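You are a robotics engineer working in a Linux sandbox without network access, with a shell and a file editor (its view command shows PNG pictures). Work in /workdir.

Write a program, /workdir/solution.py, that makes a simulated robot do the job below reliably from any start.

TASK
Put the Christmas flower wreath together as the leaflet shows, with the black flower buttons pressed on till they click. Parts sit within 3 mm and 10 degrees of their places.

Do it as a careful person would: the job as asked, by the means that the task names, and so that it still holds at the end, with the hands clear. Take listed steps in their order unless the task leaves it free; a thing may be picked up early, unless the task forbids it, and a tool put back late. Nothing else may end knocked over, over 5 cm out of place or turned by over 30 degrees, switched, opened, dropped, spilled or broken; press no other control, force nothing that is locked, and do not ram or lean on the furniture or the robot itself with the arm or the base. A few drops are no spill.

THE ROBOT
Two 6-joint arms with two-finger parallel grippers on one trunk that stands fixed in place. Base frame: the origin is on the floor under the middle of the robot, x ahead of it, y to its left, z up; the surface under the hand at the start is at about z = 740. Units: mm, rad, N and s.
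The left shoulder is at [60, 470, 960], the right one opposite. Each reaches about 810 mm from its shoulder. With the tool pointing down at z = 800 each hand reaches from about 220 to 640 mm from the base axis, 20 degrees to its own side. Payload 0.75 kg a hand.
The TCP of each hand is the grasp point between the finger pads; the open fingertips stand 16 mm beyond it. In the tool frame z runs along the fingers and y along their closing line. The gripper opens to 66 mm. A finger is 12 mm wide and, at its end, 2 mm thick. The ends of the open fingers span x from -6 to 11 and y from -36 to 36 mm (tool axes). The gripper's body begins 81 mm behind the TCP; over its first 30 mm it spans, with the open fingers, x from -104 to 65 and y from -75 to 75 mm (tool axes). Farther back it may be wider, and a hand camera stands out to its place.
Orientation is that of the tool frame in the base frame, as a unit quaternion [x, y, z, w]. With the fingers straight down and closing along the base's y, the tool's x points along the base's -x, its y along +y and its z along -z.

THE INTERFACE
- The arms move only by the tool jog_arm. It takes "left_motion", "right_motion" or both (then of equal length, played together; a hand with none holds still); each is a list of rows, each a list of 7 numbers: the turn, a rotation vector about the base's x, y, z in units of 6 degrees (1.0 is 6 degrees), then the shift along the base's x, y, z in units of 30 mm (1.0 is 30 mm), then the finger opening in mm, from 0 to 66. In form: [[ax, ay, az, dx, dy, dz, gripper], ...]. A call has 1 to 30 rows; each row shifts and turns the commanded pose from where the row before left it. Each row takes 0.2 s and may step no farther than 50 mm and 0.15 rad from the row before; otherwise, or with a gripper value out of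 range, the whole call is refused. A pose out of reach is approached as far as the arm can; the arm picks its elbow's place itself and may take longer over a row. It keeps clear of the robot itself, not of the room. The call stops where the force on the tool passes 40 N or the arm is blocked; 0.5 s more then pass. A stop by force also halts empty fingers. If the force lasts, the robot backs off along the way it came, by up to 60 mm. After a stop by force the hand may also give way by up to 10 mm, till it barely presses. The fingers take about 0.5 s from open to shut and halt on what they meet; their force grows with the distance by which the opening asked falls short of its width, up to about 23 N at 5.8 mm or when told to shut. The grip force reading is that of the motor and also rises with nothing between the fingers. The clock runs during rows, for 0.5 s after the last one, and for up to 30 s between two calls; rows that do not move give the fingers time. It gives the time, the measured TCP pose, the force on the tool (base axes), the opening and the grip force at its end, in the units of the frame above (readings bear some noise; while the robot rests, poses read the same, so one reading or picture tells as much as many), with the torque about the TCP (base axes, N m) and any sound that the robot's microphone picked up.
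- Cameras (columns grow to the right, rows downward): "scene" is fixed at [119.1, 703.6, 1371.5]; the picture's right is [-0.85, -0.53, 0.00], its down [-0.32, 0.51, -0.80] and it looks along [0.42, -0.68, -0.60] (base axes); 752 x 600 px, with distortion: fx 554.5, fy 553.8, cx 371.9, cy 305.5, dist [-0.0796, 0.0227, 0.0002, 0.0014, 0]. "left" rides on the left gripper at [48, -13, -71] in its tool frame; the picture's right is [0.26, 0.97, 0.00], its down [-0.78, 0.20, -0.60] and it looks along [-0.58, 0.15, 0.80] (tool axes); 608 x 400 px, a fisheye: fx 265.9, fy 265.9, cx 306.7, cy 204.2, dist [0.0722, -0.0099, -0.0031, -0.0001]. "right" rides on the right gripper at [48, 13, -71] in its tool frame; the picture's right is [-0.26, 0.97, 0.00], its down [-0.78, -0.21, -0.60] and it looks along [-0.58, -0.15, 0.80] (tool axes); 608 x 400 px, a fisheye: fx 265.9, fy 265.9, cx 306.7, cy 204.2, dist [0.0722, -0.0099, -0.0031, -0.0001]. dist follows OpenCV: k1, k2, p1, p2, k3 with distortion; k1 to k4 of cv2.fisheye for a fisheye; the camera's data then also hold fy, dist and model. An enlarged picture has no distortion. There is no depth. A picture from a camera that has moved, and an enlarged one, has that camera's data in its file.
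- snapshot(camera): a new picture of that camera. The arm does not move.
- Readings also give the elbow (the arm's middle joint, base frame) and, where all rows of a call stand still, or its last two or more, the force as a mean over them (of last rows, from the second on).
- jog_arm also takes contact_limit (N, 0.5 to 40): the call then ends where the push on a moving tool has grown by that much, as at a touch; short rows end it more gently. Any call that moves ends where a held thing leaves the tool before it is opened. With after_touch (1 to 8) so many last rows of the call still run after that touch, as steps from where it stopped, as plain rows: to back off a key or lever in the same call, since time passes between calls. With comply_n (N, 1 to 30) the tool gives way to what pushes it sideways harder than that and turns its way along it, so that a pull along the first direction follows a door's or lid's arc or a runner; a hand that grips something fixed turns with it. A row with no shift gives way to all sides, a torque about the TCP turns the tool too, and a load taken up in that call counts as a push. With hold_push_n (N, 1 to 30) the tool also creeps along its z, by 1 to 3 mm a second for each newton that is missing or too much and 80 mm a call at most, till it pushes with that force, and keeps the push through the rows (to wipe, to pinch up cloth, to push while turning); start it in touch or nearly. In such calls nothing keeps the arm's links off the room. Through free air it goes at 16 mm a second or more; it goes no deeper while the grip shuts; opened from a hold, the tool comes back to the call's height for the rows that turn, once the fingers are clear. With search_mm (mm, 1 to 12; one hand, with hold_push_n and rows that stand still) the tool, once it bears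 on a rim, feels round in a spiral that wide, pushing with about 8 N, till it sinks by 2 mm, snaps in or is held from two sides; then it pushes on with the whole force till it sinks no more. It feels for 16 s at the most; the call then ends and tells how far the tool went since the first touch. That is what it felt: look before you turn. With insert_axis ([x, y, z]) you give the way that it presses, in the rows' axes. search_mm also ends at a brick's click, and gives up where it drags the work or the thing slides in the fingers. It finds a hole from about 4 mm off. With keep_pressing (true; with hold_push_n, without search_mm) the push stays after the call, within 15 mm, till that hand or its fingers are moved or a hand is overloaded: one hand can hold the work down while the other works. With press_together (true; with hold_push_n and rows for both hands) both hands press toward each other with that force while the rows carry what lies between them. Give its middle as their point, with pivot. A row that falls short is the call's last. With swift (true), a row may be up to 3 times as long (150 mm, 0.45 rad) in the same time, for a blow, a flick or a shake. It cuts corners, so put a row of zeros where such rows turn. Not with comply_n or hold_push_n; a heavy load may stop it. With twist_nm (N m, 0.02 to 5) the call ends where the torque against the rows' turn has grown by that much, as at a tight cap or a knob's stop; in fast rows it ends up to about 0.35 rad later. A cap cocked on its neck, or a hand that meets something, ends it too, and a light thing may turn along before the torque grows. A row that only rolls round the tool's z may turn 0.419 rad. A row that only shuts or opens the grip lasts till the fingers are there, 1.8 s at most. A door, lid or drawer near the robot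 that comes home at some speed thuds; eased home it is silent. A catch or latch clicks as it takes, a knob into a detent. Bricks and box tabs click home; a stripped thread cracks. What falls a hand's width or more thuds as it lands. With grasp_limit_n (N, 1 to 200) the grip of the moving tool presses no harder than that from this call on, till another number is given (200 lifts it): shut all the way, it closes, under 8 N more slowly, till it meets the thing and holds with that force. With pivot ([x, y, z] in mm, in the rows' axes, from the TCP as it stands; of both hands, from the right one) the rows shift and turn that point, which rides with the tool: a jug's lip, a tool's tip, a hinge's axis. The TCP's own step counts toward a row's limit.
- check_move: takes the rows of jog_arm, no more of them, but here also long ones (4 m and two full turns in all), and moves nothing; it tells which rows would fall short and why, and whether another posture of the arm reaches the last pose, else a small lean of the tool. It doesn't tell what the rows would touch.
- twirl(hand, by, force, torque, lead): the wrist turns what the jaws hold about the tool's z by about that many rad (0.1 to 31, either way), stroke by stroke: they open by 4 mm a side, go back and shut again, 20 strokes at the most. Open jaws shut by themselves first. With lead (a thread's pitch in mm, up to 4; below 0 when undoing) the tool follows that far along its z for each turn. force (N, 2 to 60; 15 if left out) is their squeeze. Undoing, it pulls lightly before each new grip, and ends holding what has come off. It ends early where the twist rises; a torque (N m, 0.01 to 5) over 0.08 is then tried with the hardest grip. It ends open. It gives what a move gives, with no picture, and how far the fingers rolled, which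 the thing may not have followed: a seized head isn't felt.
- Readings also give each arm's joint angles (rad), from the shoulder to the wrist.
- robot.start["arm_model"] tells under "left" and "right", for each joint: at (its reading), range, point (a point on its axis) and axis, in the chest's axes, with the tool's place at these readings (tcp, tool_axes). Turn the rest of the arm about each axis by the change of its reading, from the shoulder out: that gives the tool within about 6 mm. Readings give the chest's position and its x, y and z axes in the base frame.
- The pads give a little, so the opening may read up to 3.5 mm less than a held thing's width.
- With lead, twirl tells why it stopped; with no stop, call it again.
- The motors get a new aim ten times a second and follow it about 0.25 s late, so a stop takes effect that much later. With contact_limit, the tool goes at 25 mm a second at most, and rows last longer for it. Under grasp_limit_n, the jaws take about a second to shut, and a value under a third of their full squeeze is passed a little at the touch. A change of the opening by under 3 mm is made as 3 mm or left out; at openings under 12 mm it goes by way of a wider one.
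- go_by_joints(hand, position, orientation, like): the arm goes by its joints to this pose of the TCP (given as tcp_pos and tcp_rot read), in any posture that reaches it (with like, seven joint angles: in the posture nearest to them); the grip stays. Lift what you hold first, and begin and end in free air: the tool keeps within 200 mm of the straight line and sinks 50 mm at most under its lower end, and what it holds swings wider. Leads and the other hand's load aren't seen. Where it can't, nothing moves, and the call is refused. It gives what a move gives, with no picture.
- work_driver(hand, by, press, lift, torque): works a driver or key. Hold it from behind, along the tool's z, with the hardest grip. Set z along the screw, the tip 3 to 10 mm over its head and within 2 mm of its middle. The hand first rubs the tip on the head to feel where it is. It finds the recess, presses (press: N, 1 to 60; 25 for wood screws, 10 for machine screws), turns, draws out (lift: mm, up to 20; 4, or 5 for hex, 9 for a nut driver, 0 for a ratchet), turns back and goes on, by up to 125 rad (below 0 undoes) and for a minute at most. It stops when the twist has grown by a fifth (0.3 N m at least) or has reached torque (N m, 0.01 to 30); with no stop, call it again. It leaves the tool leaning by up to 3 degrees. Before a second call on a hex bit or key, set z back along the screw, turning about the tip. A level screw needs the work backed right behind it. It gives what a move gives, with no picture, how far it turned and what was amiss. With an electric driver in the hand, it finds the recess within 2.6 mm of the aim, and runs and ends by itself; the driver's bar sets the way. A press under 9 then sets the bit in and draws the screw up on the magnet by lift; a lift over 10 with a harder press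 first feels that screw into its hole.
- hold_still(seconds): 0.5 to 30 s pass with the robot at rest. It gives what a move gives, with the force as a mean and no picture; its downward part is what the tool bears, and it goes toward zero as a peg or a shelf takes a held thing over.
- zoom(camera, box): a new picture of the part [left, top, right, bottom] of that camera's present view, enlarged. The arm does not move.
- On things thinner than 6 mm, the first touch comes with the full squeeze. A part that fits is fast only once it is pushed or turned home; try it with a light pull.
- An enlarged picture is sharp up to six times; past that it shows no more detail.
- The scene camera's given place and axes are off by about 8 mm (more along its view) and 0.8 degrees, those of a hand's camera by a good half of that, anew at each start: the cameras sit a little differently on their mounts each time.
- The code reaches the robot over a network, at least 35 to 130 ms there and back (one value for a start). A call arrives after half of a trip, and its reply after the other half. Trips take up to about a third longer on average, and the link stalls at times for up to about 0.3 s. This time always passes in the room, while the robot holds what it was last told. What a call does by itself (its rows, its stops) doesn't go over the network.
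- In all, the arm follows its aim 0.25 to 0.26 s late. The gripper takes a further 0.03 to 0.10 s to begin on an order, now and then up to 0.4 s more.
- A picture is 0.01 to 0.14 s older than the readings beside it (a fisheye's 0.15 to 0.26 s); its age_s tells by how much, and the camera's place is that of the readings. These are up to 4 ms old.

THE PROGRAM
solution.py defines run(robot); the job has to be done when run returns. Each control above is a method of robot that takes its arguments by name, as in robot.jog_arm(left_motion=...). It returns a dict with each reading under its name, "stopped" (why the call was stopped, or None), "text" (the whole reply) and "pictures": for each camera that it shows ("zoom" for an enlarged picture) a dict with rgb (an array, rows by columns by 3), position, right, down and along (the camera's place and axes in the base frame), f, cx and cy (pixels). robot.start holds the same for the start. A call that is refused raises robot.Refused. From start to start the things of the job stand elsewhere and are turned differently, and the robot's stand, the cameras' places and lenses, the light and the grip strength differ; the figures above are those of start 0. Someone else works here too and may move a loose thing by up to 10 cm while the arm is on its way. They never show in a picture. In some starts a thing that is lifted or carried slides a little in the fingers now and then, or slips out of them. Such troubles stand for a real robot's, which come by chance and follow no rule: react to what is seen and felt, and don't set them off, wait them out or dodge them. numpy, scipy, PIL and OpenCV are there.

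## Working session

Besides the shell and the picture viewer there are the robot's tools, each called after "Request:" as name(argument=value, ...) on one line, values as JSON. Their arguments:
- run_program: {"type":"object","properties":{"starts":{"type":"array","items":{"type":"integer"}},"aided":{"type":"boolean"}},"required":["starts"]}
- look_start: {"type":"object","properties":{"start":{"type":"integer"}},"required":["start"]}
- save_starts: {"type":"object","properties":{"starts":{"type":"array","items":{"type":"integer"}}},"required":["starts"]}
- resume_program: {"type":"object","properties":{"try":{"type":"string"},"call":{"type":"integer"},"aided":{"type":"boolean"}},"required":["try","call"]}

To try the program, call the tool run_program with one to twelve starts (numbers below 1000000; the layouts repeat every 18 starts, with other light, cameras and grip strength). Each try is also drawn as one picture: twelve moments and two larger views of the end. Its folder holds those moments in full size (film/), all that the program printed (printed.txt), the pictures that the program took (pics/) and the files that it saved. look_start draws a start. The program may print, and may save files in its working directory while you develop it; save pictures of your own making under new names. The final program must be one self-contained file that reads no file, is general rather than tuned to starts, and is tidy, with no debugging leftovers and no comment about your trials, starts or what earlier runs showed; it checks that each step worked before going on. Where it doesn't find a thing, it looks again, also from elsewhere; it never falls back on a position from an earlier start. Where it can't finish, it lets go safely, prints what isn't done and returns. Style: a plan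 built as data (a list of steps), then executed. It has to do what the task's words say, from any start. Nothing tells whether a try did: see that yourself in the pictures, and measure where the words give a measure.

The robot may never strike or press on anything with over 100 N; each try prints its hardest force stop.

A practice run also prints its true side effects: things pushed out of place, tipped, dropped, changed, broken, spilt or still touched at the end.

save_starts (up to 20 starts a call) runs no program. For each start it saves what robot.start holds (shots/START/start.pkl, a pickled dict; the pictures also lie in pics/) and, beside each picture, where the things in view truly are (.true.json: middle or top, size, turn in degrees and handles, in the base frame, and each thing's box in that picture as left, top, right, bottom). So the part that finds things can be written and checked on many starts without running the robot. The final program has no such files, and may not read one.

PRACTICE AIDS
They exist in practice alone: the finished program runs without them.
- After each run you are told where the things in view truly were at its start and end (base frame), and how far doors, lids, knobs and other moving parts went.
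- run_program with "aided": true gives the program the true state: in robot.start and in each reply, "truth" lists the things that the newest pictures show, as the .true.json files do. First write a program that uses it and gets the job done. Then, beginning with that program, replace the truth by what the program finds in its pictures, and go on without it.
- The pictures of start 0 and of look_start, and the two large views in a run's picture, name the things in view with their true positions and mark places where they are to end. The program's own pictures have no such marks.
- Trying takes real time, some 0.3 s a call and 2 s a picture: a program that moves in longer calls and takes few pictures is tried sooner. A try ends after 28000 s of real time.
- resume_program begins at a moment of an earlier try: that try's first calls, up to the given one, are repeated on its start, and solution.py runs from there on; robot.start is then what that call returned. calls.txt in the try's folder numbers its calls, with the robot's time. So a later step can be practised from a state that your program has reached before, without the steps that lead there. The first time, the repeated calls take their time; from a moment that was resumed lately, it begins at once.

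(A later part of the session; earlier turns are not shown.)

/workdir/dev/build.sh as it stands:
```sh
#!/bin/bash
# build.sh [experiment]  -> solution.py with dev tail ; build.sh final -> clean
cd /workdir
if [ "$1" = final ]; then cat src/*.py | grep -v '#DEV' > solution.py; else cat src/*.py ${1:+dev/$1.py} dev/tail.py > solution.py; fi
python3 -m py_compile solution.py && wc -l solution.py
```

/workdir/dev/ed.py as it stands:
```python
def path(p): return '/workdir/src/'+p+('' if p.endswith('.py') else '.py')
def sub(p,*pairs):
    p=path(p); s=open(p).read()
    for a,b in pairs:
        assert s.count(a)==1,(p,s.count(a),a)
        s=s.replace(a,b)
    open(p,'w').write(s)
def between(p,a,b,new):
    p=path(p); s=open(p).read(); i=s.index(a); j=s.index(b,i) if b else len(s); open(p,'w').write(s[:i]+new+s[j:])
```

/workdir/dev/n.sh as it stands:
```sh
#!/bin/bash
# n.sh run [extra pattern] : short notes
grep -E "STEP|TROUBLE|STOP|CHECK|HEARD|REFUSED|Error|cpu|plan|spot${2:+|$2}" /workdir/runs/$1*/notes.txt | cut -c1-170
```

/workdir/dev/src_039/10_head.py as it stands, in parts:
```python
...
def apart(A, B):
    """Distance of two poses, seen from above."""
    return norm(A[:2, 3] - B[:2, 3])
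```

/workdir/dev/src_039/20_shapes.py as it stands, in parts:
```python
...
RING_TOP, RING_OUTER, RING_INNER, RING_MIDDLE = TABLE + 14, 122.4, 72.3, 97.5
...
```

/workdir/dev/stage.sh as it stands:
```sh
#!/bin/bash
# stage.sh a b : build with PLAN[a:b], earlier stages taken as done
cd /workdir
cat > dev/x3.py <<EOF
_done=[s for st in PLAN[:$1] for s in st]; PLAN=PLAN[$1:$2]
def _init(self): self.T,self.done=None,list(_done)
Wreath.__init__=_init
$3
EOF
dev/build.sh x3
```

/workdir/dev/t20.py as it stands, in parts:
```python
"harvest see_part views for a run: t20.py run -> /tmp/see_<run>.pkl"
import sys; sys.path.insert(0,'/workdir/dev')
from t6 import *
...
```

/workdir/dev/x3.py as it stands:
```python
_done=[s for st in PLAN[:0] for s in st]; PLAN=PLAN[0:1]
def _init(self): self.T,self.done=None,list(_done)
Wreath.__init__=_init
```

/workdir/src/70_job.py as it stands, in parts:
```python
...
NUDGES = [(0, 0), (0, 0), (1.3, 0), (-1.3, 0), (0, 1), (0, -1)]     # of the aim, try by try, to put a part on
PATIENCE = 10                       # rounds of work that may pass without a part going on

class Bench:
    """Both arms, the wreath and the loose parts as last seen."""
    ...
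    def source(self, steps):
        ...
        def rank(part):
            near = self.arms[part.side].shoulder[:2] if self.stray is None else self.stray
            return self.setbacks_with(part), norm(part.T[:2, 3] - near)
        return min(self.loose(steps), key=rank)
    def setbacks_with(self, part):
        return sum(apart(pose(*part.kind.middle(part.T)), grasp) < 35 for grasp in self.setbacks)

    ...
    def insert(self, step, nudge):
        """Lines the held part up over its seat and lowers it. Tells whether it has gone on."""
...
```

```bash
cd /workdir; dev/n.sh 041_start312 'pose cost' | grep -v CHECK | head -50; dev/n.sh 042_start313 'pose cost|found leaf|see ' | head -40
```

```text
[44 145] STEP leaf pair None [ -0.  -97.5   0.    0.    0.  -40. ] 480.69
[44 145] pose cost 1.16 None
[47 150] pose cost 0.92 None
[76 200] STEP leaf pair None [97.5  0.   0.   0.   0.  50. ] 486.26
[76 200] pose cost 1.25 None
[79 205] pose cost 0.99 None
[115 254] plan -35.25 0 7 2243 -31.22 left [ 46.81 -26.24   2.09]
[133 278] plan -40.41 2 7 0 inf None 0
[133 278] STEP leaf pair None [ -97.5    0.     0.     0.     0.  -130. ] 401.45
[133 278] pose cost 0.98 None
[136 282] pose cost 0.84 None
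[155 308] STEP leaf pair None [  0.   97.5   0.    0.    0.  140. ] 526.37
[155 308] pose cost 0.67 None
[158 311] pose cost 11.34 None
[160 316] TROUBLE the hand was stopped on its way down
[174 338] STEP leaf pair None [  0.   97.5   0.    0.    0.  140. ] 526.72
[174 338] pose cost 0.42 None
[177 342] pose cost 11.78 None
[179 347] TROUBLE the hand was stopped on its way down
[193 368] STEP leaf pair None [  0.   97.5   0.    0.    0.  140. ] 526.57
[193 368] pose cost 2.67 None
[196 375] pose cost 13.42 None
[198 380] TROUBLE the hand was stopped on its way down
[212 403] STEP leaf pair None [  0.   97.5   0.    0.    0.  140. ] 526.36
[212 403] pose cost 6.66 None
[215 409] pose cost 18.11 None
[218 417] TROUBLE the hand was stopped on its way down
[232 440] STEP leaf pair None [  0.   97.5   0.    0.    0.  140. ] 526.06
[232 440] pose cost 5.52 0
[235 444] pose cost 5.58 0
[238 447] pose cost 12.59 0
[251 464] spot (490+630j) 64.12
[262 483] STEP leaf pair None [  0.   97.5   0.    0.    0.  140. ] 526.06
[262 483] pose cost 0.13 None
[265 486] pose cost 3.80 None
[296 539] spot (420-470j) 80.00
[329 583] plan -10.70 0 7 1127 -3.25 left [ 29.64 -28.03  -1.57]
[355 629] plan -16.85 0 7 139 -10.78 right [-0.    0.   -1.05]
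[369 646] plan -18.15 0 7 22 -11.36 right [14.24  7.3  -0.26]
[382 664] plan -19.30 1 7 0 inf None 0
[382 664] STEP leaf pair None [  0.   97.5   0.    0.    0.  140. ] 545.04
[382 664] pose cost 0.00 None
[385 670] pose cost 3.26 None
[418 726] cpu 31.50
[41 140] found leaf pair None [394.54 282.14 755.26   0.13   0.05 173.63] 0.59
[41 140] found leaf pair None [402.07 348.06 759.03   0.06  -0.16 174.  ] 0.58
[41 140] found leaf pair None [415.31 478.82 747.61  -0.34   0.01 173.88] 0.56
[41 140] found leaf pair None [442.12 173.58 760.83  -0.27   0.22 152.87] 0.65
[44 144] found leaf pair None [447.81 184.89 755.03  -0.1    0.15 152.54] 0.68
[44 144] STEP leaf pair None [ -97.5    0.     0.     0.     0.  -130. ] 499.08
[44 144] pose cost 0.17 None
[47 148] found leaf pair None [410.53 480.53 758.3   -0.15   0.04 174.49] 0.76
[47 148] see [410.42 480.47 758.56  -0.45   0.25 174.59] 0.75 [0.24 0.13 0.6  0.02 0.01 0.  ]
[47 148] pose cost 0.15 None
[52 157] TROUBLE the seat is out of reach
[62 169] spot (450+670j) 58.00
[81 200] found leaf pair None [395.79 282.69 755.71   0.12  -0.01 173.4 ] 0.58
[81 200] found leaf pair None [403.49 348.19 759.01   0.02  -0.07 173.91] 0.57
[81 200] found leaf pair None [467.36 655.08 746.65  -1.04   0.12  29.15] 0.47
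[81 200] found leaf pair None [443.41 173.43 760.21  -0.3    0.14 152.58] 0.61
[84 204] found leaf pair None [448.19 185.22 754.48  -0.14   0.15 152.29] 0.68
[87 210] found leaf pair None [452.76 667.29 742.79  -3.14  -2.06  29.4 ] 0.63
[87 210] found leaf pair None [452.76 667.28 742.84  -3.2   -2.07  29.42] 0.64
[87 210] STEP leaf pair None [ -97.5    0.     0.     0.     0.  -130. ] 499.90
[87 210] pose cost 1.08 None
[90 215] found leaf pair None [450.5  670.6  741.28  -0.24  -0.24  29.87] 0.78
[90 215] see [450.5  670.56 741.3   -0.65  -0.52  29.91] 0.77 [0.23 0.23 0.71 0.02 0.01 0.  ]
[90 215] pose cost 0.19 None
[94 222] TROUBLE the seat is out of reach
[104 233] spot (450+670j) 59.40
[123 265] found leaf pair None [395.65 283.63 755.07   0.2    0.07 173.39] 0.60
[123 265] found leaf pair None [403.28 349.31 758.96   0.07  -0.08 173.98] 0.55
[123 265] found leaf pair None [467.7  653.47 747.62  -0.99   0.21  28.79] 0.43
[123 265] found leaf pair None [443.26 174.88 760.46  -0.33   0.21 152.49] 0.61
[126 268] found leaf pair None [448.61 185.84 754.71  -0.09   0.06 152.19] 0.66
[129 274] found leaf pair None [452.61 665.08 742.77  -4.59  -1.89  29.58] 0.57
[129 274] found leaf pair None [452.61 665.08 742.74  -4.58  -1.87  29.59] 0.57
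[129 274] STEP leaf pair None [ -97.5    0.     0.     0.     0.  -130. ] 499.82
[129 274] pose cost 1.20 None
[132 279] found leaf pair None [450.79 668.99 740.76  -0.1   -0.15  29.76] 0.76
[132 279] see [450.83 669.   740.67  -0.28  -0.36  29.76] 0.77 [0.22 0.21 0.7  0.02 0.02 0.  ]
[132 279] pose cost 0.22 None
[136 285] TROUBLE the seat is out of reach
[146 297] spot (450+670j) 59.40
```

```bash
cd /workdir; cat > /tmp/e.py <<'EOF'
import sys; sys.path.insert(0,'/workdir/dev')
from ed import *
sub('70_job',
('''            return self.setbacks_with(part), norm(part.T[:2, 3] - near)''',
'''            in_the_way = apart(part.T, self.wreath.T) < RING_OUTER + kind.radius
            return self.setbacks_with(part) - 3 * in_the_way, norm(part.T[:2, 3] - near)'''),
)
EOF
python3 /tmp/e.py; dev/stage.sh 0 1; grep -E "STEP|HEARD|not in the hand" runs/039_start311/notes.txt | cut -c1-100 | sed -n 8,26p; grep -E "STEP|not in the hand" runs/039_start321/notes.txt | cut -c1-100 | tail -18 | head -9
```

```text
2144 solution.py
[273 446] STEP flower pink [97.5  0.   8.   0.   0.   0. ] 397.93
[303 499] STEP flower teal [-97.5   0.    8.    0.    0.  180. ] 516.35
[318 522] TROUBLE the flower is not in the hand
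[338 550] STEP flower teal [-97.5   0.    8.    0.    0.  180. ] 520.12
[367 597] STEP flower teal [-97.5   0.    8.    0.    0.  180. ] 523.71
[391 634] STEP flower yellow [ -0.  -97.5   8.    0.    0.  -90. ] 529.62
[436 704] STEP button None [ 0.  97.5 16.   0.   0.  90. ] 386.91
[455 734] TROUBLE the button is not in the hand
[475 761] STEP button None [ 0.  97.5 16.   0.   0.  90. ] 383.33
[498 791] STEP button None [ 0.  97.5 16.   0.   0.  90. ] 387.27
[528 836] HEARD snap
[531 840] STEP button None [97.5  0.  16.   0.   0.   0. ] 397.74
[548 866] STEP button None [97.5  0.  16.   0.   0.   0. ] 391.51
[565 893] STEP button None [97.5  0.  16.   0.   0.   0. ] 391.73
[595 938] HEARD snap
[598 942] STEP button None [-97.5   0.   16.    0.    0.  180. ] 515.86
[615 968] STEP button None [-97.5   0.   16.    0.    0.  180. ] 521.76
[666 1054] HEARD snap
[669 1058] STEP button None [ -0.  -97.5  16.    0.    0.  -90. ] 529.61
[708 1057] STEP collar None [68.94 68.94  0.    0.    0.   45.  ] 546.71
[794 1195] STEP collar None [68.94 68.94  0.    0.    0.   45.  ] 546.76
[881 1334] STEP collar None [ 68.94 -68.94   0.     0.     0.   -45.  ] 541.54
[918 1385] STEP candle None [68.94 68.94  0.    0.    0.   45.  ] 673.63
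[935 1415] TROUBLE the candle is not in the hand
[967 1459] STEP candle None [68.94 68.94  0.    0.    0.   45.  ] 674.07
[1010 1525] STEP candle None [ -68.94  -68.94    0.      0.      0.   -135.  ] 606.02
[1052 1596] STEP candle None [ 68.94 -68.94   0.     0.     0.   -45.  ] 543.26
[1137 1737] STEP candle None [-68.94  68.94   0.     0.     0.   135.  ] 600.63
```

Request:
resume_program(try="039_start313", call=59)

```text
start 313: the program ran to its end; ended at 419 s after 225 calls; force stops 0; side effects: none; picture: runs/043_start313/film.png
truly, at the start (base frame, mm): wreath ring middle [479.0, 58.0, 759.0], turned 16.0 degrees; wooden leaf pair middle [412.0, 479.0, 760.0], turned 178.0 degrees; pink wooden flower middle [579.0, 411.0, 760.0], turned 88.0 degrees; holly collar middle [391.0, -186.0, 761.0], turned 120.0 degrees; red battery candle middle [566.0, -150.0, 794.0], turned 90.0 degrees; wooden leaf pair middle [409.0, 415.0, 760.0], turned 178.0 degrees; orange wooden flower middle [505.0, 477.0, 760.0], turned 113.0 degrees; holly collar middle [392.0, -286.0, 761.0], turned 120.0 degrees; red battery candle middle [566.0, -206.0, 794.0], turned 90.0 degrees; wooden leaf pair middle [407.0, 351.0, 760.0], turned 178.0 degrees; teal wooden flower middle [500.0, 349.0, 760.0], turned 138.0 degrees; holly collar middle [481.0, -185.0, 761.0], turned 120.0 degrees; red battery candle middle [567.0, -262.0, 794.0], turned 90.0 degrees; wooden leaf pair middle [405.0, 287.0, 760.0], turned 178.0 degrees; yellow wooden flower middle [573.0, 282.0, 760.0], turned 163.0 degrees; holly collar middle [482.0, -285.0, 761.0], turned 120.0 degrees
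truly, at the end (base frame, mm): wreath ring middle [438.0, 38.0, 759.0], turned 164.0 degrees; wooden leaf pair middle [528.0, 1.0, 758.0], turned -146.0 degrees; pink wooden flower middle [579.0, 411.0, 760.0], turned 88.0 degrees; holly collar middle [391.0, -186.0, 761.0], turned 120.0 degrees; red battery candle middle [566.0, -150.0, 794.0], turned 90.0 degrees; wooden leaf pair middle [409.0, -65.0, 758.0], turned -56.0 degrees; orange wooden flower middle [505.0, 477.0, 760.0], turned 113.0 degrees; holly collar middle [392.0, -286.0, 761.0], turned 120.0 degrees; red battery candle middle [566.0, -206.0, 794.0], turned 90.0 degrees; wooden leaf pair middle [342.0, 53.0, 758.0], turned 34.0 degrees; teal wooden flower middle [500.0, 349.0, 760.0], turned 138.0 degrees; holly collar middle [481.0, -185.0, 761.0], turned 120.0 degrees; red battery candle middle [567.0, -262.0, 794.0], turned 90.0 degrees; wooden leaf pair middle [461.0, 121.0, 758.0], turned 125.0 degrees; yellow wooden flower middle [573.0, 282.0, 760.0], turned 163.0 degrees; holly collar middle [482.0, -285.0, 761.0], turned 120.0 degrees
The wreath is complete.
```

```bash
cd /workdir; dev/stage.sh 2 3 '_done+=[PLAN[0][k] for k in (0,1,2)]'
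```

```text
2144 solution.py
```

Request:
resume_program(try="039_start311", call=669)

```text
start 311: the program ran to its end; ended at 1400 s after 221 calls; force stops 1, the hardest at 40 N; side effects: none; picture: runs/044_start311/film.png
truly, at the start (base frame, mm): wreath ring middle [427.0, 84.0, 759.0], turned 178.0 degrees; wooden leaf pair middle [330.0, 554.0, 760.0], turned 178.0 degrees; pink wooden flower middle [497.0, 485.0, 760.0], turned 88.0 degrees; holly collar middle [329.0, -156.0, 761.0], turned 124.0 degrees; red battery candle middle [501.0, -110.0, 794.0], turned 94.0 degrees; wooden leaf pair middle [327.0, 490.0, 760.0], turned 178.0 degrees; orange wooden flower middle [423.0, 552.0, 760.0], turned 113.0 degrees; holly collar middle [336.0, -255.0, 761.0], turned 124.0 degrees; red battery candle middle [505.0, -166.0, 794.0], turned 94.0 degrees; wooden leaf pair middle [325.0, 426.0, 760.0], turned 178.0 degrees; teal wooden flower middle [418.0, 424.0, 760.0], turned 138.0 degrees; holly collar middle [419.0, -149.0, 761.0], turned 124.0 degrees; red battery candle middle [509.0, -222.0, 794.0], turned 94.0 degrees; wooden leaf pair middle [323.0, 362.0, 760.0], turned 178.0 degrees; yellow wooden flower middle [491.0, 356.0, 760.0], turned 163.0 degrees; holly collar middle [426.0, -249.0, 761.0], turned 124.0 degrees
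truly, at the end (base frame, mm): wreath ring middle [377.0, 171.0, 759.0], turned 180.0 degrees; wooden leaf pair middle [377.0, 63.0, 758.0], turned 140.0 degrees; pink wooden flower middle [379.0, 257.0, 766.0], turned 19.0 degrees; holly collar middle [329.0, -156.0, 761.0], turned 124.0 degrees; red battery candle middle [501.0, -110.0, 794.0], turned 94.0 degrees; wooden leaf pair middle [377.0, 257.0, 758.0], turned 140.0 degrees; holly collar middle [336.0, -255.0, 761.0], turned 124.0 degrees; red battery candle middle [505.0, -166.0, 794.0], turned 94.0 degrees; teal wooden flower middle [378.0, 65.0, 766.0], turned 54.0 degrees; holly collar middle [419.0, -149.0, 761.0], turned 124.0 degrees; red battery candle middle [509.0, -222.0, 794.0], turned 94.0 degrees; wooden leaf pair middle [474.0, 160.0, 758.0], turned -130.0 degrees; yellow wooden flower middle [473.0, 159.0, 766.0], turned -144.0 degrees; holly collar middle [426.0, -249.0, 761.0], turned 124.0 degrees; red battery candle middle [513.0, -277.0, 794.0], turned 94.0 degrees; flower button middle [474.0, 160.0, 777.0], turned -158.0 degrees
The wreath is complete.
```

```bash
cd /workdir; dev/stage.sh 2 3 '_done+=[PLAN[0][k] for k in (0,2,3)]'
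```

```text
2144 solution.py
```

Request:
resume_program(try="039_start307", call=604)

```text
start 307: the program ran to its end; ended at 1371 s after 316 calls; force stops 0; side effects: none; picture: runs/045_start307/film.png
truly, at the start (base frame, mm): wreath ring middle [434.0, 46.0, 759.0], turned -87.0 degrees; wooden leaf pair middle [305.0, 444.0, 760.0], turned -176.0 degrees; pink wooden flower middle [480.0, 395.0, 760.0], turned 94.0 degrees; holly collar middle [355.0, -251.0, 761.0], turned 133.0 degrees; red battery candle middle [517.0, -177.0, 794.0], turned 103.0 degrees; wooden leaf pair middle [310.0, 380.0, 760.0], turned -176.0 degrees; orange wooden flower middle [398.0, 453.0, 760.0], turned 119.0 degrees; holly collar middle [379.0, -349.0, 761.0], turned 133.0 degrees; red battery candle middle [531.0, -232.0, 794.0], turned 103.0 degrees; wooden leaf pair middle [315.0, 317.0, 760.0], turned -176.0 degrees; teal wooden flower middle [408.0, 325.0, 760.0], turned 144.0 degrees; holly collar middle [443.0, -230.0, 761.0], turned 133.0 degrees; red battery candle middle [544.0, -286.0, 794.0], turned 103.0 degrees; wooden leaf pair middle [320.0, 253.0, 760.0], turned -176.0 degrees; yellow wooden flower middle [488.0, 266.0, 760.0], turned 169.0 degrees; holly collar middle [466.0, -328.0, 761.0], turned 133.0 degrees
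truly, at the end (base frame, mm): wreath ring middle [404.0, 51.0, 759.0], turned 53.0 degrees; wooden leaf pair middle [337.0, -20.0, 758.0], turned -77.0 degrees; pink wooden flower middle [473.0, 1.0, 766.0], turned 107.0 degrees; holly collar middle [355.0, -251.0, 761.0], turned 133.0 degrees; red battery candle middle [517.0, -177.0, 794.0], turned 103.0 degrees; wooden leaf pair middle [473.0, -1.0, 758.0], turned -166.0 degrees; orange wooden flower middle [455.0, 136.0, 766.0], turned 53.0 degrees; holly collar middle [379.0, -349.0, 761.0], turned 133.0 degrees; red battery candle middle [531.0, -232.0, 794.0], turned 103.0 degrees; wooden leaf pair middle [318.0, 116.0, 758.0], turned 13.0 degrees; teal wooden flower middle [320.0, 116.0, 766.0], turned -1.0 degrees; holly collar middle [443.0, -230.0, 761.0], turned 133.0 degrees; red battery candle middle [544.0, -286.0, 794.0], turned 103.0 degrees; wooden leaf pair middle [454.0, 135.0, 758.0], turned 103.0 degrees; yellow wooden flower middle [338.0, -21.0, 766.0], turned -55.0 degrees; holly collar middle [466.0, -328.0, 761.0], turned 133.0 degrees
The wreath is complete.
```

```bash
cd /workdir; dev/stage.sh 4 5 '_done+=[PLAN[0][k] for k in (0,2,3)]'
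```

```text
2144 solution.py
```

Request:
resume_program(try="039_start321", call=1137)

```text
start 321: the program ran to its end; ended at 2294 s after 363 calls; force stops 0; side effects: none; picture: runs/046_start321/film.png
truly, at the start (base frame, mm): wreath ring middle [438.0, 117.0, 759.0], turned -177.0 degrees; wooden leaf pair middle [358.0, 517.0, 760.0], turned -178.0 degrees; pink wooden flower middle [530.0, 461.0, 760.0], turned 92.0 degrees; holly collar middle [358.0, -123.0, 761.0], turned 109.0 degrees; red battery candle middle [537.0, -122.0, 794.0], turned 79.0 degrees; wooden leaf pair middle [361.0, 453.0, 760.0], turned -178.0 degrees; orange wooden flower middle [451.0, 522.0, 760.0], turned 117.0 degrees; holly collar middle [340.0, -221.0, 761.0], turned 109.0 degrees; red battery candle middle [526.0, -177.0, 794.0], turned 79.0 degrees; wooden leaf pair middle [363.0, 389.0, 760.0], turned -178.0 degrees; teal wooden flower middle [456.0, 394.0, 760.0], turned 142.0 degrees; holly collar middle [447.0, -140.0, 761.0], turned 109.0 degrees; red battery candle middle [516.0, -232.0, 794.0], turned 79.0 degrees; wooden leaf pair middle [365.0, 325.0, 760.0], turned -178.0 degrees; yellow wooden flower middle [534.0, 332.0, 760.0], turned 167.0 degrees; holly collar middle [428.0, -238.0, 761.0], turned 109.0 degrees
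truly, at the end (base frame, mm): wreath ring middle [390.0, 102.0, 759.0], turned 140.0 degrees; wooden leaf pair middle [445.0, 167.0, 758.0], turned 97.0 degrees; pink wooden flower middle [444.0, 167.0, 766.0], turned -166.0 degrees; holly collar middle [374.0, 190.0, 759.0], turned -85.0 degrees; red battery candle middle [374.0, 190.0, 801.0], turned -108.0 degrees; wooden leaf pair middle [308.0, 155.0, 758.0], turned 10.0 degrees; orange wooden flower middle [307.0, 157.0, 766.0], turned 140.0 degrees; holly collar middle [392.0, -3.0, 759.0], turned 155.0 degrees; red battery candle middle [480.0, 102.0, 801.0], turned -153.0 degrees; wooden leaf pair middle [321.0, 19.0, 758.0], turned 100.0 degrees; teal wooden flower middle [320.0, 20.0, 766.0], turned 86.0 degrees; holly collar middle [479.0, 101.0, 759.0], turned -115.0 degrees; red battery candle middle [392.0, -3.0, 801.0], turned -123.0 degrees; wooden leaf pair middle [457.0, 31.0, 758.0], turned -170.0 degrees; yellow wooden flower middle [455.0, 31.0, 766.0], turned 176.0 degrees; holly collar middle [286.0, 85.0, 759.0], turned 64.0 degrees
Stopped, because the candle is out of reach.
Not mounted: a candle
```

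```bash
cd /workdir; dev/n.sh 046_start321 'pose cost|see |gap|bears|set down|at grip' | grep -v CHECK | head -70
```

```text
[61 1825] STEP candle None [-68.94  68.94   0.     0.     0.   135.  ] 600.09
[61 1825] pose cost 10.46 0.84
[64 1830] see [557.87 -69.81 752.93  -7.4  -89.57 175.08] 0.74 [1.2  0.22 0.52 0.03 0.01 0.  ]
[64 1830] pose cost 12.53 0.84
[66 1835] bears 8.50
[66 1835] TROUBLE the hand was stopped on its way down
[92 1875] STEP candle None [-68.94  68.94   0.     0.     0.   135.  ] 599.39
[92 1875] pose cost 23.96 0.84
[95 1880] see [556.14 -69.92 753.21  -7.2  -89.45 175.63] 0.79 [1.11 0.21 0.46 0.03 0.01 0.  ]
[95 1880] pose cost 18.84 0.84
[97 1885] bears 7.65
[97 1885] TROUBLE the hand was stopped on its way down
[123 1925] STEP candle None [-68.94  68.94   0.     0.     0.   135.  ] 599.50
[123 1925] pose cost 20.17 -0.26
[126 1929] see [555.06 -76.73 752.49  -9.19 -88.91 174.04] 0.79 [0.38 0.16 0.44 0.03 0.01 0.  ]
[126 1929] pose cost 19.38 -0.26
[128 1935] bears 5.49
[128 1935] TROUBLE the hand was stopped on its way down
[154 1973] STEP candle None [-68.94  68.94   0.     0.     0.   135.  ] 599.01
[154 1973] pose cost 24.19 -0.26
[157 1977] see [555.04 -76.68 752.28  -9.29 -88.9  173.92] 0.79 [0.38 0.16 0.45 0.03 0.01 0.  ]
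[157 1977] pose cost 32.51 -0.26
[159 1983] bears 5.50
[159 1983] TROUBLE the hand was stopped on its way down
[185 2022] STEP candle None [-68.94  68.94   0.     0.     0.   135.  ] 599.69
[185 2022] pose cost 29.49 -0.52
[188 2027] see [555.39 -73.62 753.27  -8.26 -89.14 174.49] 0.81 [0.67 0.18 0.44 0.03 0.01 0.  ]
[188 2027] pose cost 44.71 0.26
[192 2036] see [556.76 -75.28 752.19  -8.89 -88.74 174.26] 0.87 [0.15 0.17 0.88 0.03 0.02 0.  ]
[192 2036] pose cost 44.12 -0.52
[196 2045] see [556.75 -73.03 752.57  -8.27 -89.47 174.89] 0.83 [0.84 0.19 0.58 0.03 0.01 0.  ]
[196 2045] pose cost 28.98 -0.52
[198 2050] bears 7.54
[198 2050] TROUBLE the hand was stopped on its way down
[224 2090] STEP candle None [-68.94  68.94   0.     0.     0.   135.  ] 599.31
[224 2090] pose cost 33.29 -0.52
[227 2094] see [556.01 -73.33 753.25  -8.31 -89.3  174.6 ] 0.81 [0.72 0.19 0.49 0.03 0.01 0.  ]
[227 2094] pose cost 33.03 -0.52
[229 2100] bears 6.67
[229 2100] TROUBLE the hand was stopped on its way down
[255 2139] STEP candle None [-68.94  68.94   0.     0.     0.   135.  ] 599.30
[255 2139] pose cost 1000 None
[255 2139] TROUBLE the candle is out of reach
[281 2176] STEP candle None [-68.94  68.94   0.     0.     0.   135.  ] 599.40
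[281 2176] pose cost 1000 None
[281 2176] TROUBLE the candle is out of reach
[307 2213] STEP candle None [-68.94  68.94   0.     0.     0.   135.  ] 599.36
[307 2213] pose cost 1000 None
[307 2213] TROUBLE the candle is out of reach
[333 2250] STEP candle None [-68.94  68.94   0.     0.     0.   135.  ] 599.30
[333 2250] pose cost 1000 None
[333 2250] TROUBLE the candle is out of reach
[359 2287] STEP candle None [-68.94  68.94   0.     0.     0.   135.  ] 599.46
[359 2287] pose cost 1000 None
[359 2287] TROUBLE the candle is out of reach
[363 2294] cpu 22.40
```

```bash
cd /workdir; dev/n.sh 044_start311 'pose cost|see |gap|bears|set down|at grip' | grep -v CHECK | head -50; echo; dev/n.sh 045_start307 'pose cost|see |gap|bears|set down|at grip' | grep -v CHECK | head -70
```

```text
[47 1123] STEP button None [ -0.  -97.5  16.    0.    0.  -90. ] 523.21
[47 1123] pose cost 4.49 None
[51 1128] see [357.61 202.75 750.12 -82.82 -35.13 112.97] 0.45 [0.1  0.3  0.61 0.02 0.02 0.01]
[51 1128] pose cost 33.48 0.00
[55 1134] see [357.41 203.79 749.01 -81.44 -37.3  114.67] 0.43 [0.16 0.21 0.61 0.02 0.02 0.01]
[55 1134] pose cost 31.37 0.00
[59 1144] at grip [-1.39  1.85  0.31] [ 0.5   0.37 -0.06] 0.42
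[61 1150] STOP jog_arm stopped in row 8 (left hand): the force on the tool passed its limit at 40 N (the readings are from after the stop); the commanded pose is now the 
[61 1150] TROUBLE the hand was stopped on its way down
[75 1169] STEP button None [ -0.  -97.5  16.    0.    0.  -90. ] 519.93
[75 1169] pose cost 3.67 None
[79 1174] see [351.99 212.02 745.09  80.46  35.93 -65.94] 0.54 [0.07 0.17 0.45 0.01 0.02 0.01]
[79 1174] pose cost 22.03 -0.61
[82 1181] TROUBLE the button is not where it was
[96 1200] STEP button None [ -0.  -97.5  16.    0.    0.  -90. ] 519.68
[96 1200] pose cost 1.50 None
[100 1205] see [352.17 212.32 745.44  80.5   35.86 -66.02] 0.53 [0.07 0.18 0.47 0.01 0.02 0.01]
[100 1205] pose cost 24.46 -0.61
[103 1211] TROUBLE the button is not where it was
[117 1230] STEP button None [ -0.  -97.5  16.    0.    0.  -90. ] 520.04
[117 1230] pose cost 4.10 None
[121 1235] see [352.45 212.08 745.14  80.46  35.9  -66.05] 0.52 [0.06 0.17 0.46 0.01 0.02 0.01]
[121 1235] pose cost 35.76 0.00
[125 1241] see [352.57 213.51 744.84  80.42  36.79 -65.12] 0.65 [0.08 0.1  0.37 0.01 0.02 0.01]
[125 1241] pose cost 35.19 0.00
[128 1248] at grip [0.21 1.66 1.45] [-1.15 -0.59 -0.87] 0.65
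[129 1250] gap 14.80
[139 1264] spot (510+670j) 78.03
[139 1264] set down 0.00 [506.64 667.35 744.08   0.     0.   -60.  ] [506.33 676.54 748.5   78.5   44.02 -60.04]
[150 1286] STEP button None [ -0.  -97.5  16.    0.    0.  -90. ] 520.04
[150 1286] pose cost 11.36 0.52
[154 1294] see [512.85 675.31 757.24  75.57  42.34 -60.52] 0.77 [0.19 0.28 0.23 0.01 0.02 0.01]
[154 1294] pose cost 5.14 0.52
[156 1299] at grip [-2.54  0.31  0.54] [-2.8  -1.31  0.03] 0.78
[159 1305] at grip [ 0.29 -0.22  0.71] [-2.84 -1.49 -0.07] 0.78
[160 1306] gap 14.80
[170 1320] spot (500+670j) 77.67
[170 1320] set down 30.00 [499.51 668.22 745.96 -30.     0.    90.  ] [500.   670.   743.04   0.    -0.   -89.89]
[182 1340] STEP button None [ -0.  -97.5  16.    0.    0.  -90. ] 520.04
[182 1340] pose cost 2.05 None
[186 1344] see [506.03 677.97 745.08   0.4   -1.16  -5.76] 0.91 [0.05 0.1  0.28 0.01 0.01 0.08]
[186 1344] pose cost 0.97 None
[189 1351] at grip [-0.11 -0.05  0.22] [ 0.55 -1.39 -0.08] 0.81
[190 1352] gap 14.40
[195 1361] held [  0.17   0.29  -3.97  -0.55  -0.94 -75.87] 0.84 gap 14.40
[202 1374] held [  0.1    0.3   -3.86  -0.51  -0.78 -76.06] 0.75 gap 14.40
[206 1380] held [  0.13   0.3   -3.96  -0.6   -0.67 -76.71] 0.75 gap 14.40
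[210 1383] held [ -0.04   0.18  -3.73  -1.07  -0.48 -76.35] 0.68 gap 14.40
[214 1388] HEARD snap
[221 1400] cpu 26.00

[44 957] STEP button None [ 0.  97.5 16.   0.   0.  90. ] 512.01
[44 957] pose cost 0.88 None
[47 962] TROUBLE the button is not where it was
[61 980] STEP button None [ 0.  97.5 16.   0.   0.  90. ] 511.26
[61 980] pose cost 1.14 None
[64 984] TROUBLE the button is not where it was
[78 1003] STEP button None [ 0.  97.5 16.   0.   0.  90. ] 511.09
[78 1003] pose cost 1.77 None
[82 1009] see [381.91 202.86 746.41  87.81  21.28 -76.31] 0.62 [0.07 0.17 0.53 0.02 0.02 0.01]
[82 1009] pose cost 17.70 0.52
[85 1014] TROUBLE the button is not where it was
[99 1036] STEP button None [ 0.  97.5 16.   0.   0.  90. ] 511.46
[99 1036] pose cost 1.77 None
[103 1042] see [381.94 202.91 746.31  86.97  21.28 -76.08] 0.63 [0.08 0.18 0.54 0.02 0.02 0.01]
[103 1042] pose cost 21.52 0.52
[106 1048] TROUBLE the button is not where it was
[120 1070] STEP button None [ 0.  97.5 16.   0.   0.  90. ] 511.12
[120 1070] pose cost 1.76 None
[124 1076] see [381.86 202.92 746.07  86.88  21.6  -75.89] 0.62 [0.08 0.18 0.55 0.02 0.02 0.01]
[124 1076] pose cost 32.26 -0.70
[128 1084] see [380.69 205.81 740.75  85.84  18.83 -77.57] 0.62 [0.09 0.08 0.54 0.01 0.02 0.01]
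[128 1084] pose cost 21.78 0.00
[132 1088] see [384.17 202.98 744.13  85.02  20.11 -76.36] 0.63 [0.1  0.13 0.41 0.01 0.02 0.01]
[132 1088] pose cost 29.28 -0.70
[134 1096] TROUBLE the hand was stopped on its way down
[148 1115] STEP button None [ 0.  97.5 16.   0.   0.  90. ] 511.53
[148 1115] pose cost 1.76 None
[152 1121] see [381.91 203.15 746.36  87.58  21.77 -76.13] 0.63 [0.08 0.17 0.55 0.02 0.02 0.01]
[152 1121] pose cost 35.16 -0.70
[156 1129] see [380.77 205.55 740.82  85.78  18.77 -77.61] 0.62 [0.09 0.08 0.55 0.01 0.02 0.01]
[156 1129] pose cost 21.42 0.00
[159 1134] TROUBLE the button is not where it was
[173 1153] STEP button None [ 0.  97.5 16.   0.   0.  90. ] 511.56
[173 1153] pose cost 1.78 None
[177 1158] see [382.24 203.11 745.75  86.82  21.67 -76.04] 0.61 [0.08 0.18 0.55 0.02 0.02 0.01]
[177 1158] pose cost 35.53 -0.70
[181 1167] see [380.58 205.78 740.96  85.75  18.76 -77.58] 0.61 [0.09 0.08 0.62 0.01 0.02 0.01]
[181 1167] pose cost 25.43 0.00
[185 1171] see [384.08 202.85 744.82  85.28  20.21 -76.62] 0.68 [0.09 0.13 0.4  0.01 0.02 0.01]
[185 1171] pose cost 32.82 -0.70
[187 1179] TROUBLE the hand was stopped on its way down
[201 1198] STEP button None [ 0.  97.5 16.   0.   0.  90. ] 511.32
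[201 1198] pose cost 1.77 None
[205 1204] see [381.59 203.16 745.86  86.84  22.01 -76.05] 0.60 [0.07 0.18 0.56 0.02 0.02 0.01]
[205 1204] pose cost 25.13 0.00
[209 1210] see [382.52 202.97 745.9   87.06  20.58 -76.82] 0.66 [0.11 0.13 0.52 0.02 0.02 0.01]
[209 1210] pose cost 24.35 0.00
[212 1217] at grip [1.32 1.09 3.04] [-0.38 -0.23 -0.95] 0.62
[217 1227] at grip [-0.11 -0.35  1.55] [-0.45  0.01 -0.31] 0.62
[220 1232] at grip [ 0.94 -0.37  1.62] [-0.69 -0.   -0.03] 0.60
[221 1234] gap 14.60
[231 1247] spot (420+570j) 80.00
[231 1247] set down 0.00 [419.07 572.03 743.99   0.     0.    90.  ] [420.   577.5  748.51  90.    -0.04 -90.35]
[245 1268] STEP button None [ 0.  97.5 16.   0.   0.  90. ] 511.32
[245 1268] pose cost 6.63 0.52
[249 1271] see [408.29 583.32 744.33  86.12   0.11 -89.88] 0.73 [0.09 0.33 0.25 0.01 0.02 0.01]
[249 1271] pose cost 5.80 0.52
[253 1276] see [408.89 583.7  744.29  86.07   0.29 -89.75] 0.74 [0.07 0.39 0.28 0.01 0.02 0.01]
[253 1276] pose cost 5.79 0.52
[259 1291] at grip [ 0.87 -0.74  0.34] [-3.43  0.39  0.38] 0.76
[260 1292] gap 14.60
[270 1304] spot (420+570j) 80.00
[270 1304] set down 30.00 [418.55 570.99 745.95  -7.76  28.98  15.  ] [ 420.    570.    743.04    0.     -0.   -165.15]
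[279 1319] STEP button None [ 0.  97.5 16.   0.   0.  90. ] 511.32
[279 1319] pose cost 1.05 None
[283 1322] see [418.12 574.82 739.96   0.78  -0.74  -2.57] 0.85 [0.08 0.06 0.3  0.01 0.01 0.08]
[283 1322] pose cost 0.16 None
[285 1326] at grip [ 0.7   0.99 -1.21] [ 1.06 -1.28 -1.89] 0.79
[286 1327] gap 14.40
[291 1335] held [  1.02   0.5   -5.52   0.89  -1.05 -16.85] 0.76 gap 14.40
```

```bash
cd /workdir; sed -i 's/^PATIENCE = 10 /PATIENCE = 16 /' src/70_job.py; grep -n '^PATIENCE' src/70_job.py; dev/build.sh; tail -5 solution.py | cut -c1-100; grep -c "_place=Bench.place\|_done=\[" solution.py
```

```text
38:PATIENCE = 16                       # rounds of work that may pass without a part going on
2140 solution.py
        if not ECHO:
            pickle.dump((REC.first,REC.log),open('log.pkl','wb')); open('notes.txt','w').write('\n'.
def dev_floor(floor,T):
    im=np.dstack([np.where(floor.seen,255,150)]*3).astype(np.uint8); im[floor.distance==0]=(0,0,200)
    cv2.circle(im,(180,180),61,(0,160,0)); cv2.imwrite(('/workdir/pics/' if ECHO else '')+'floor%03d
0
```

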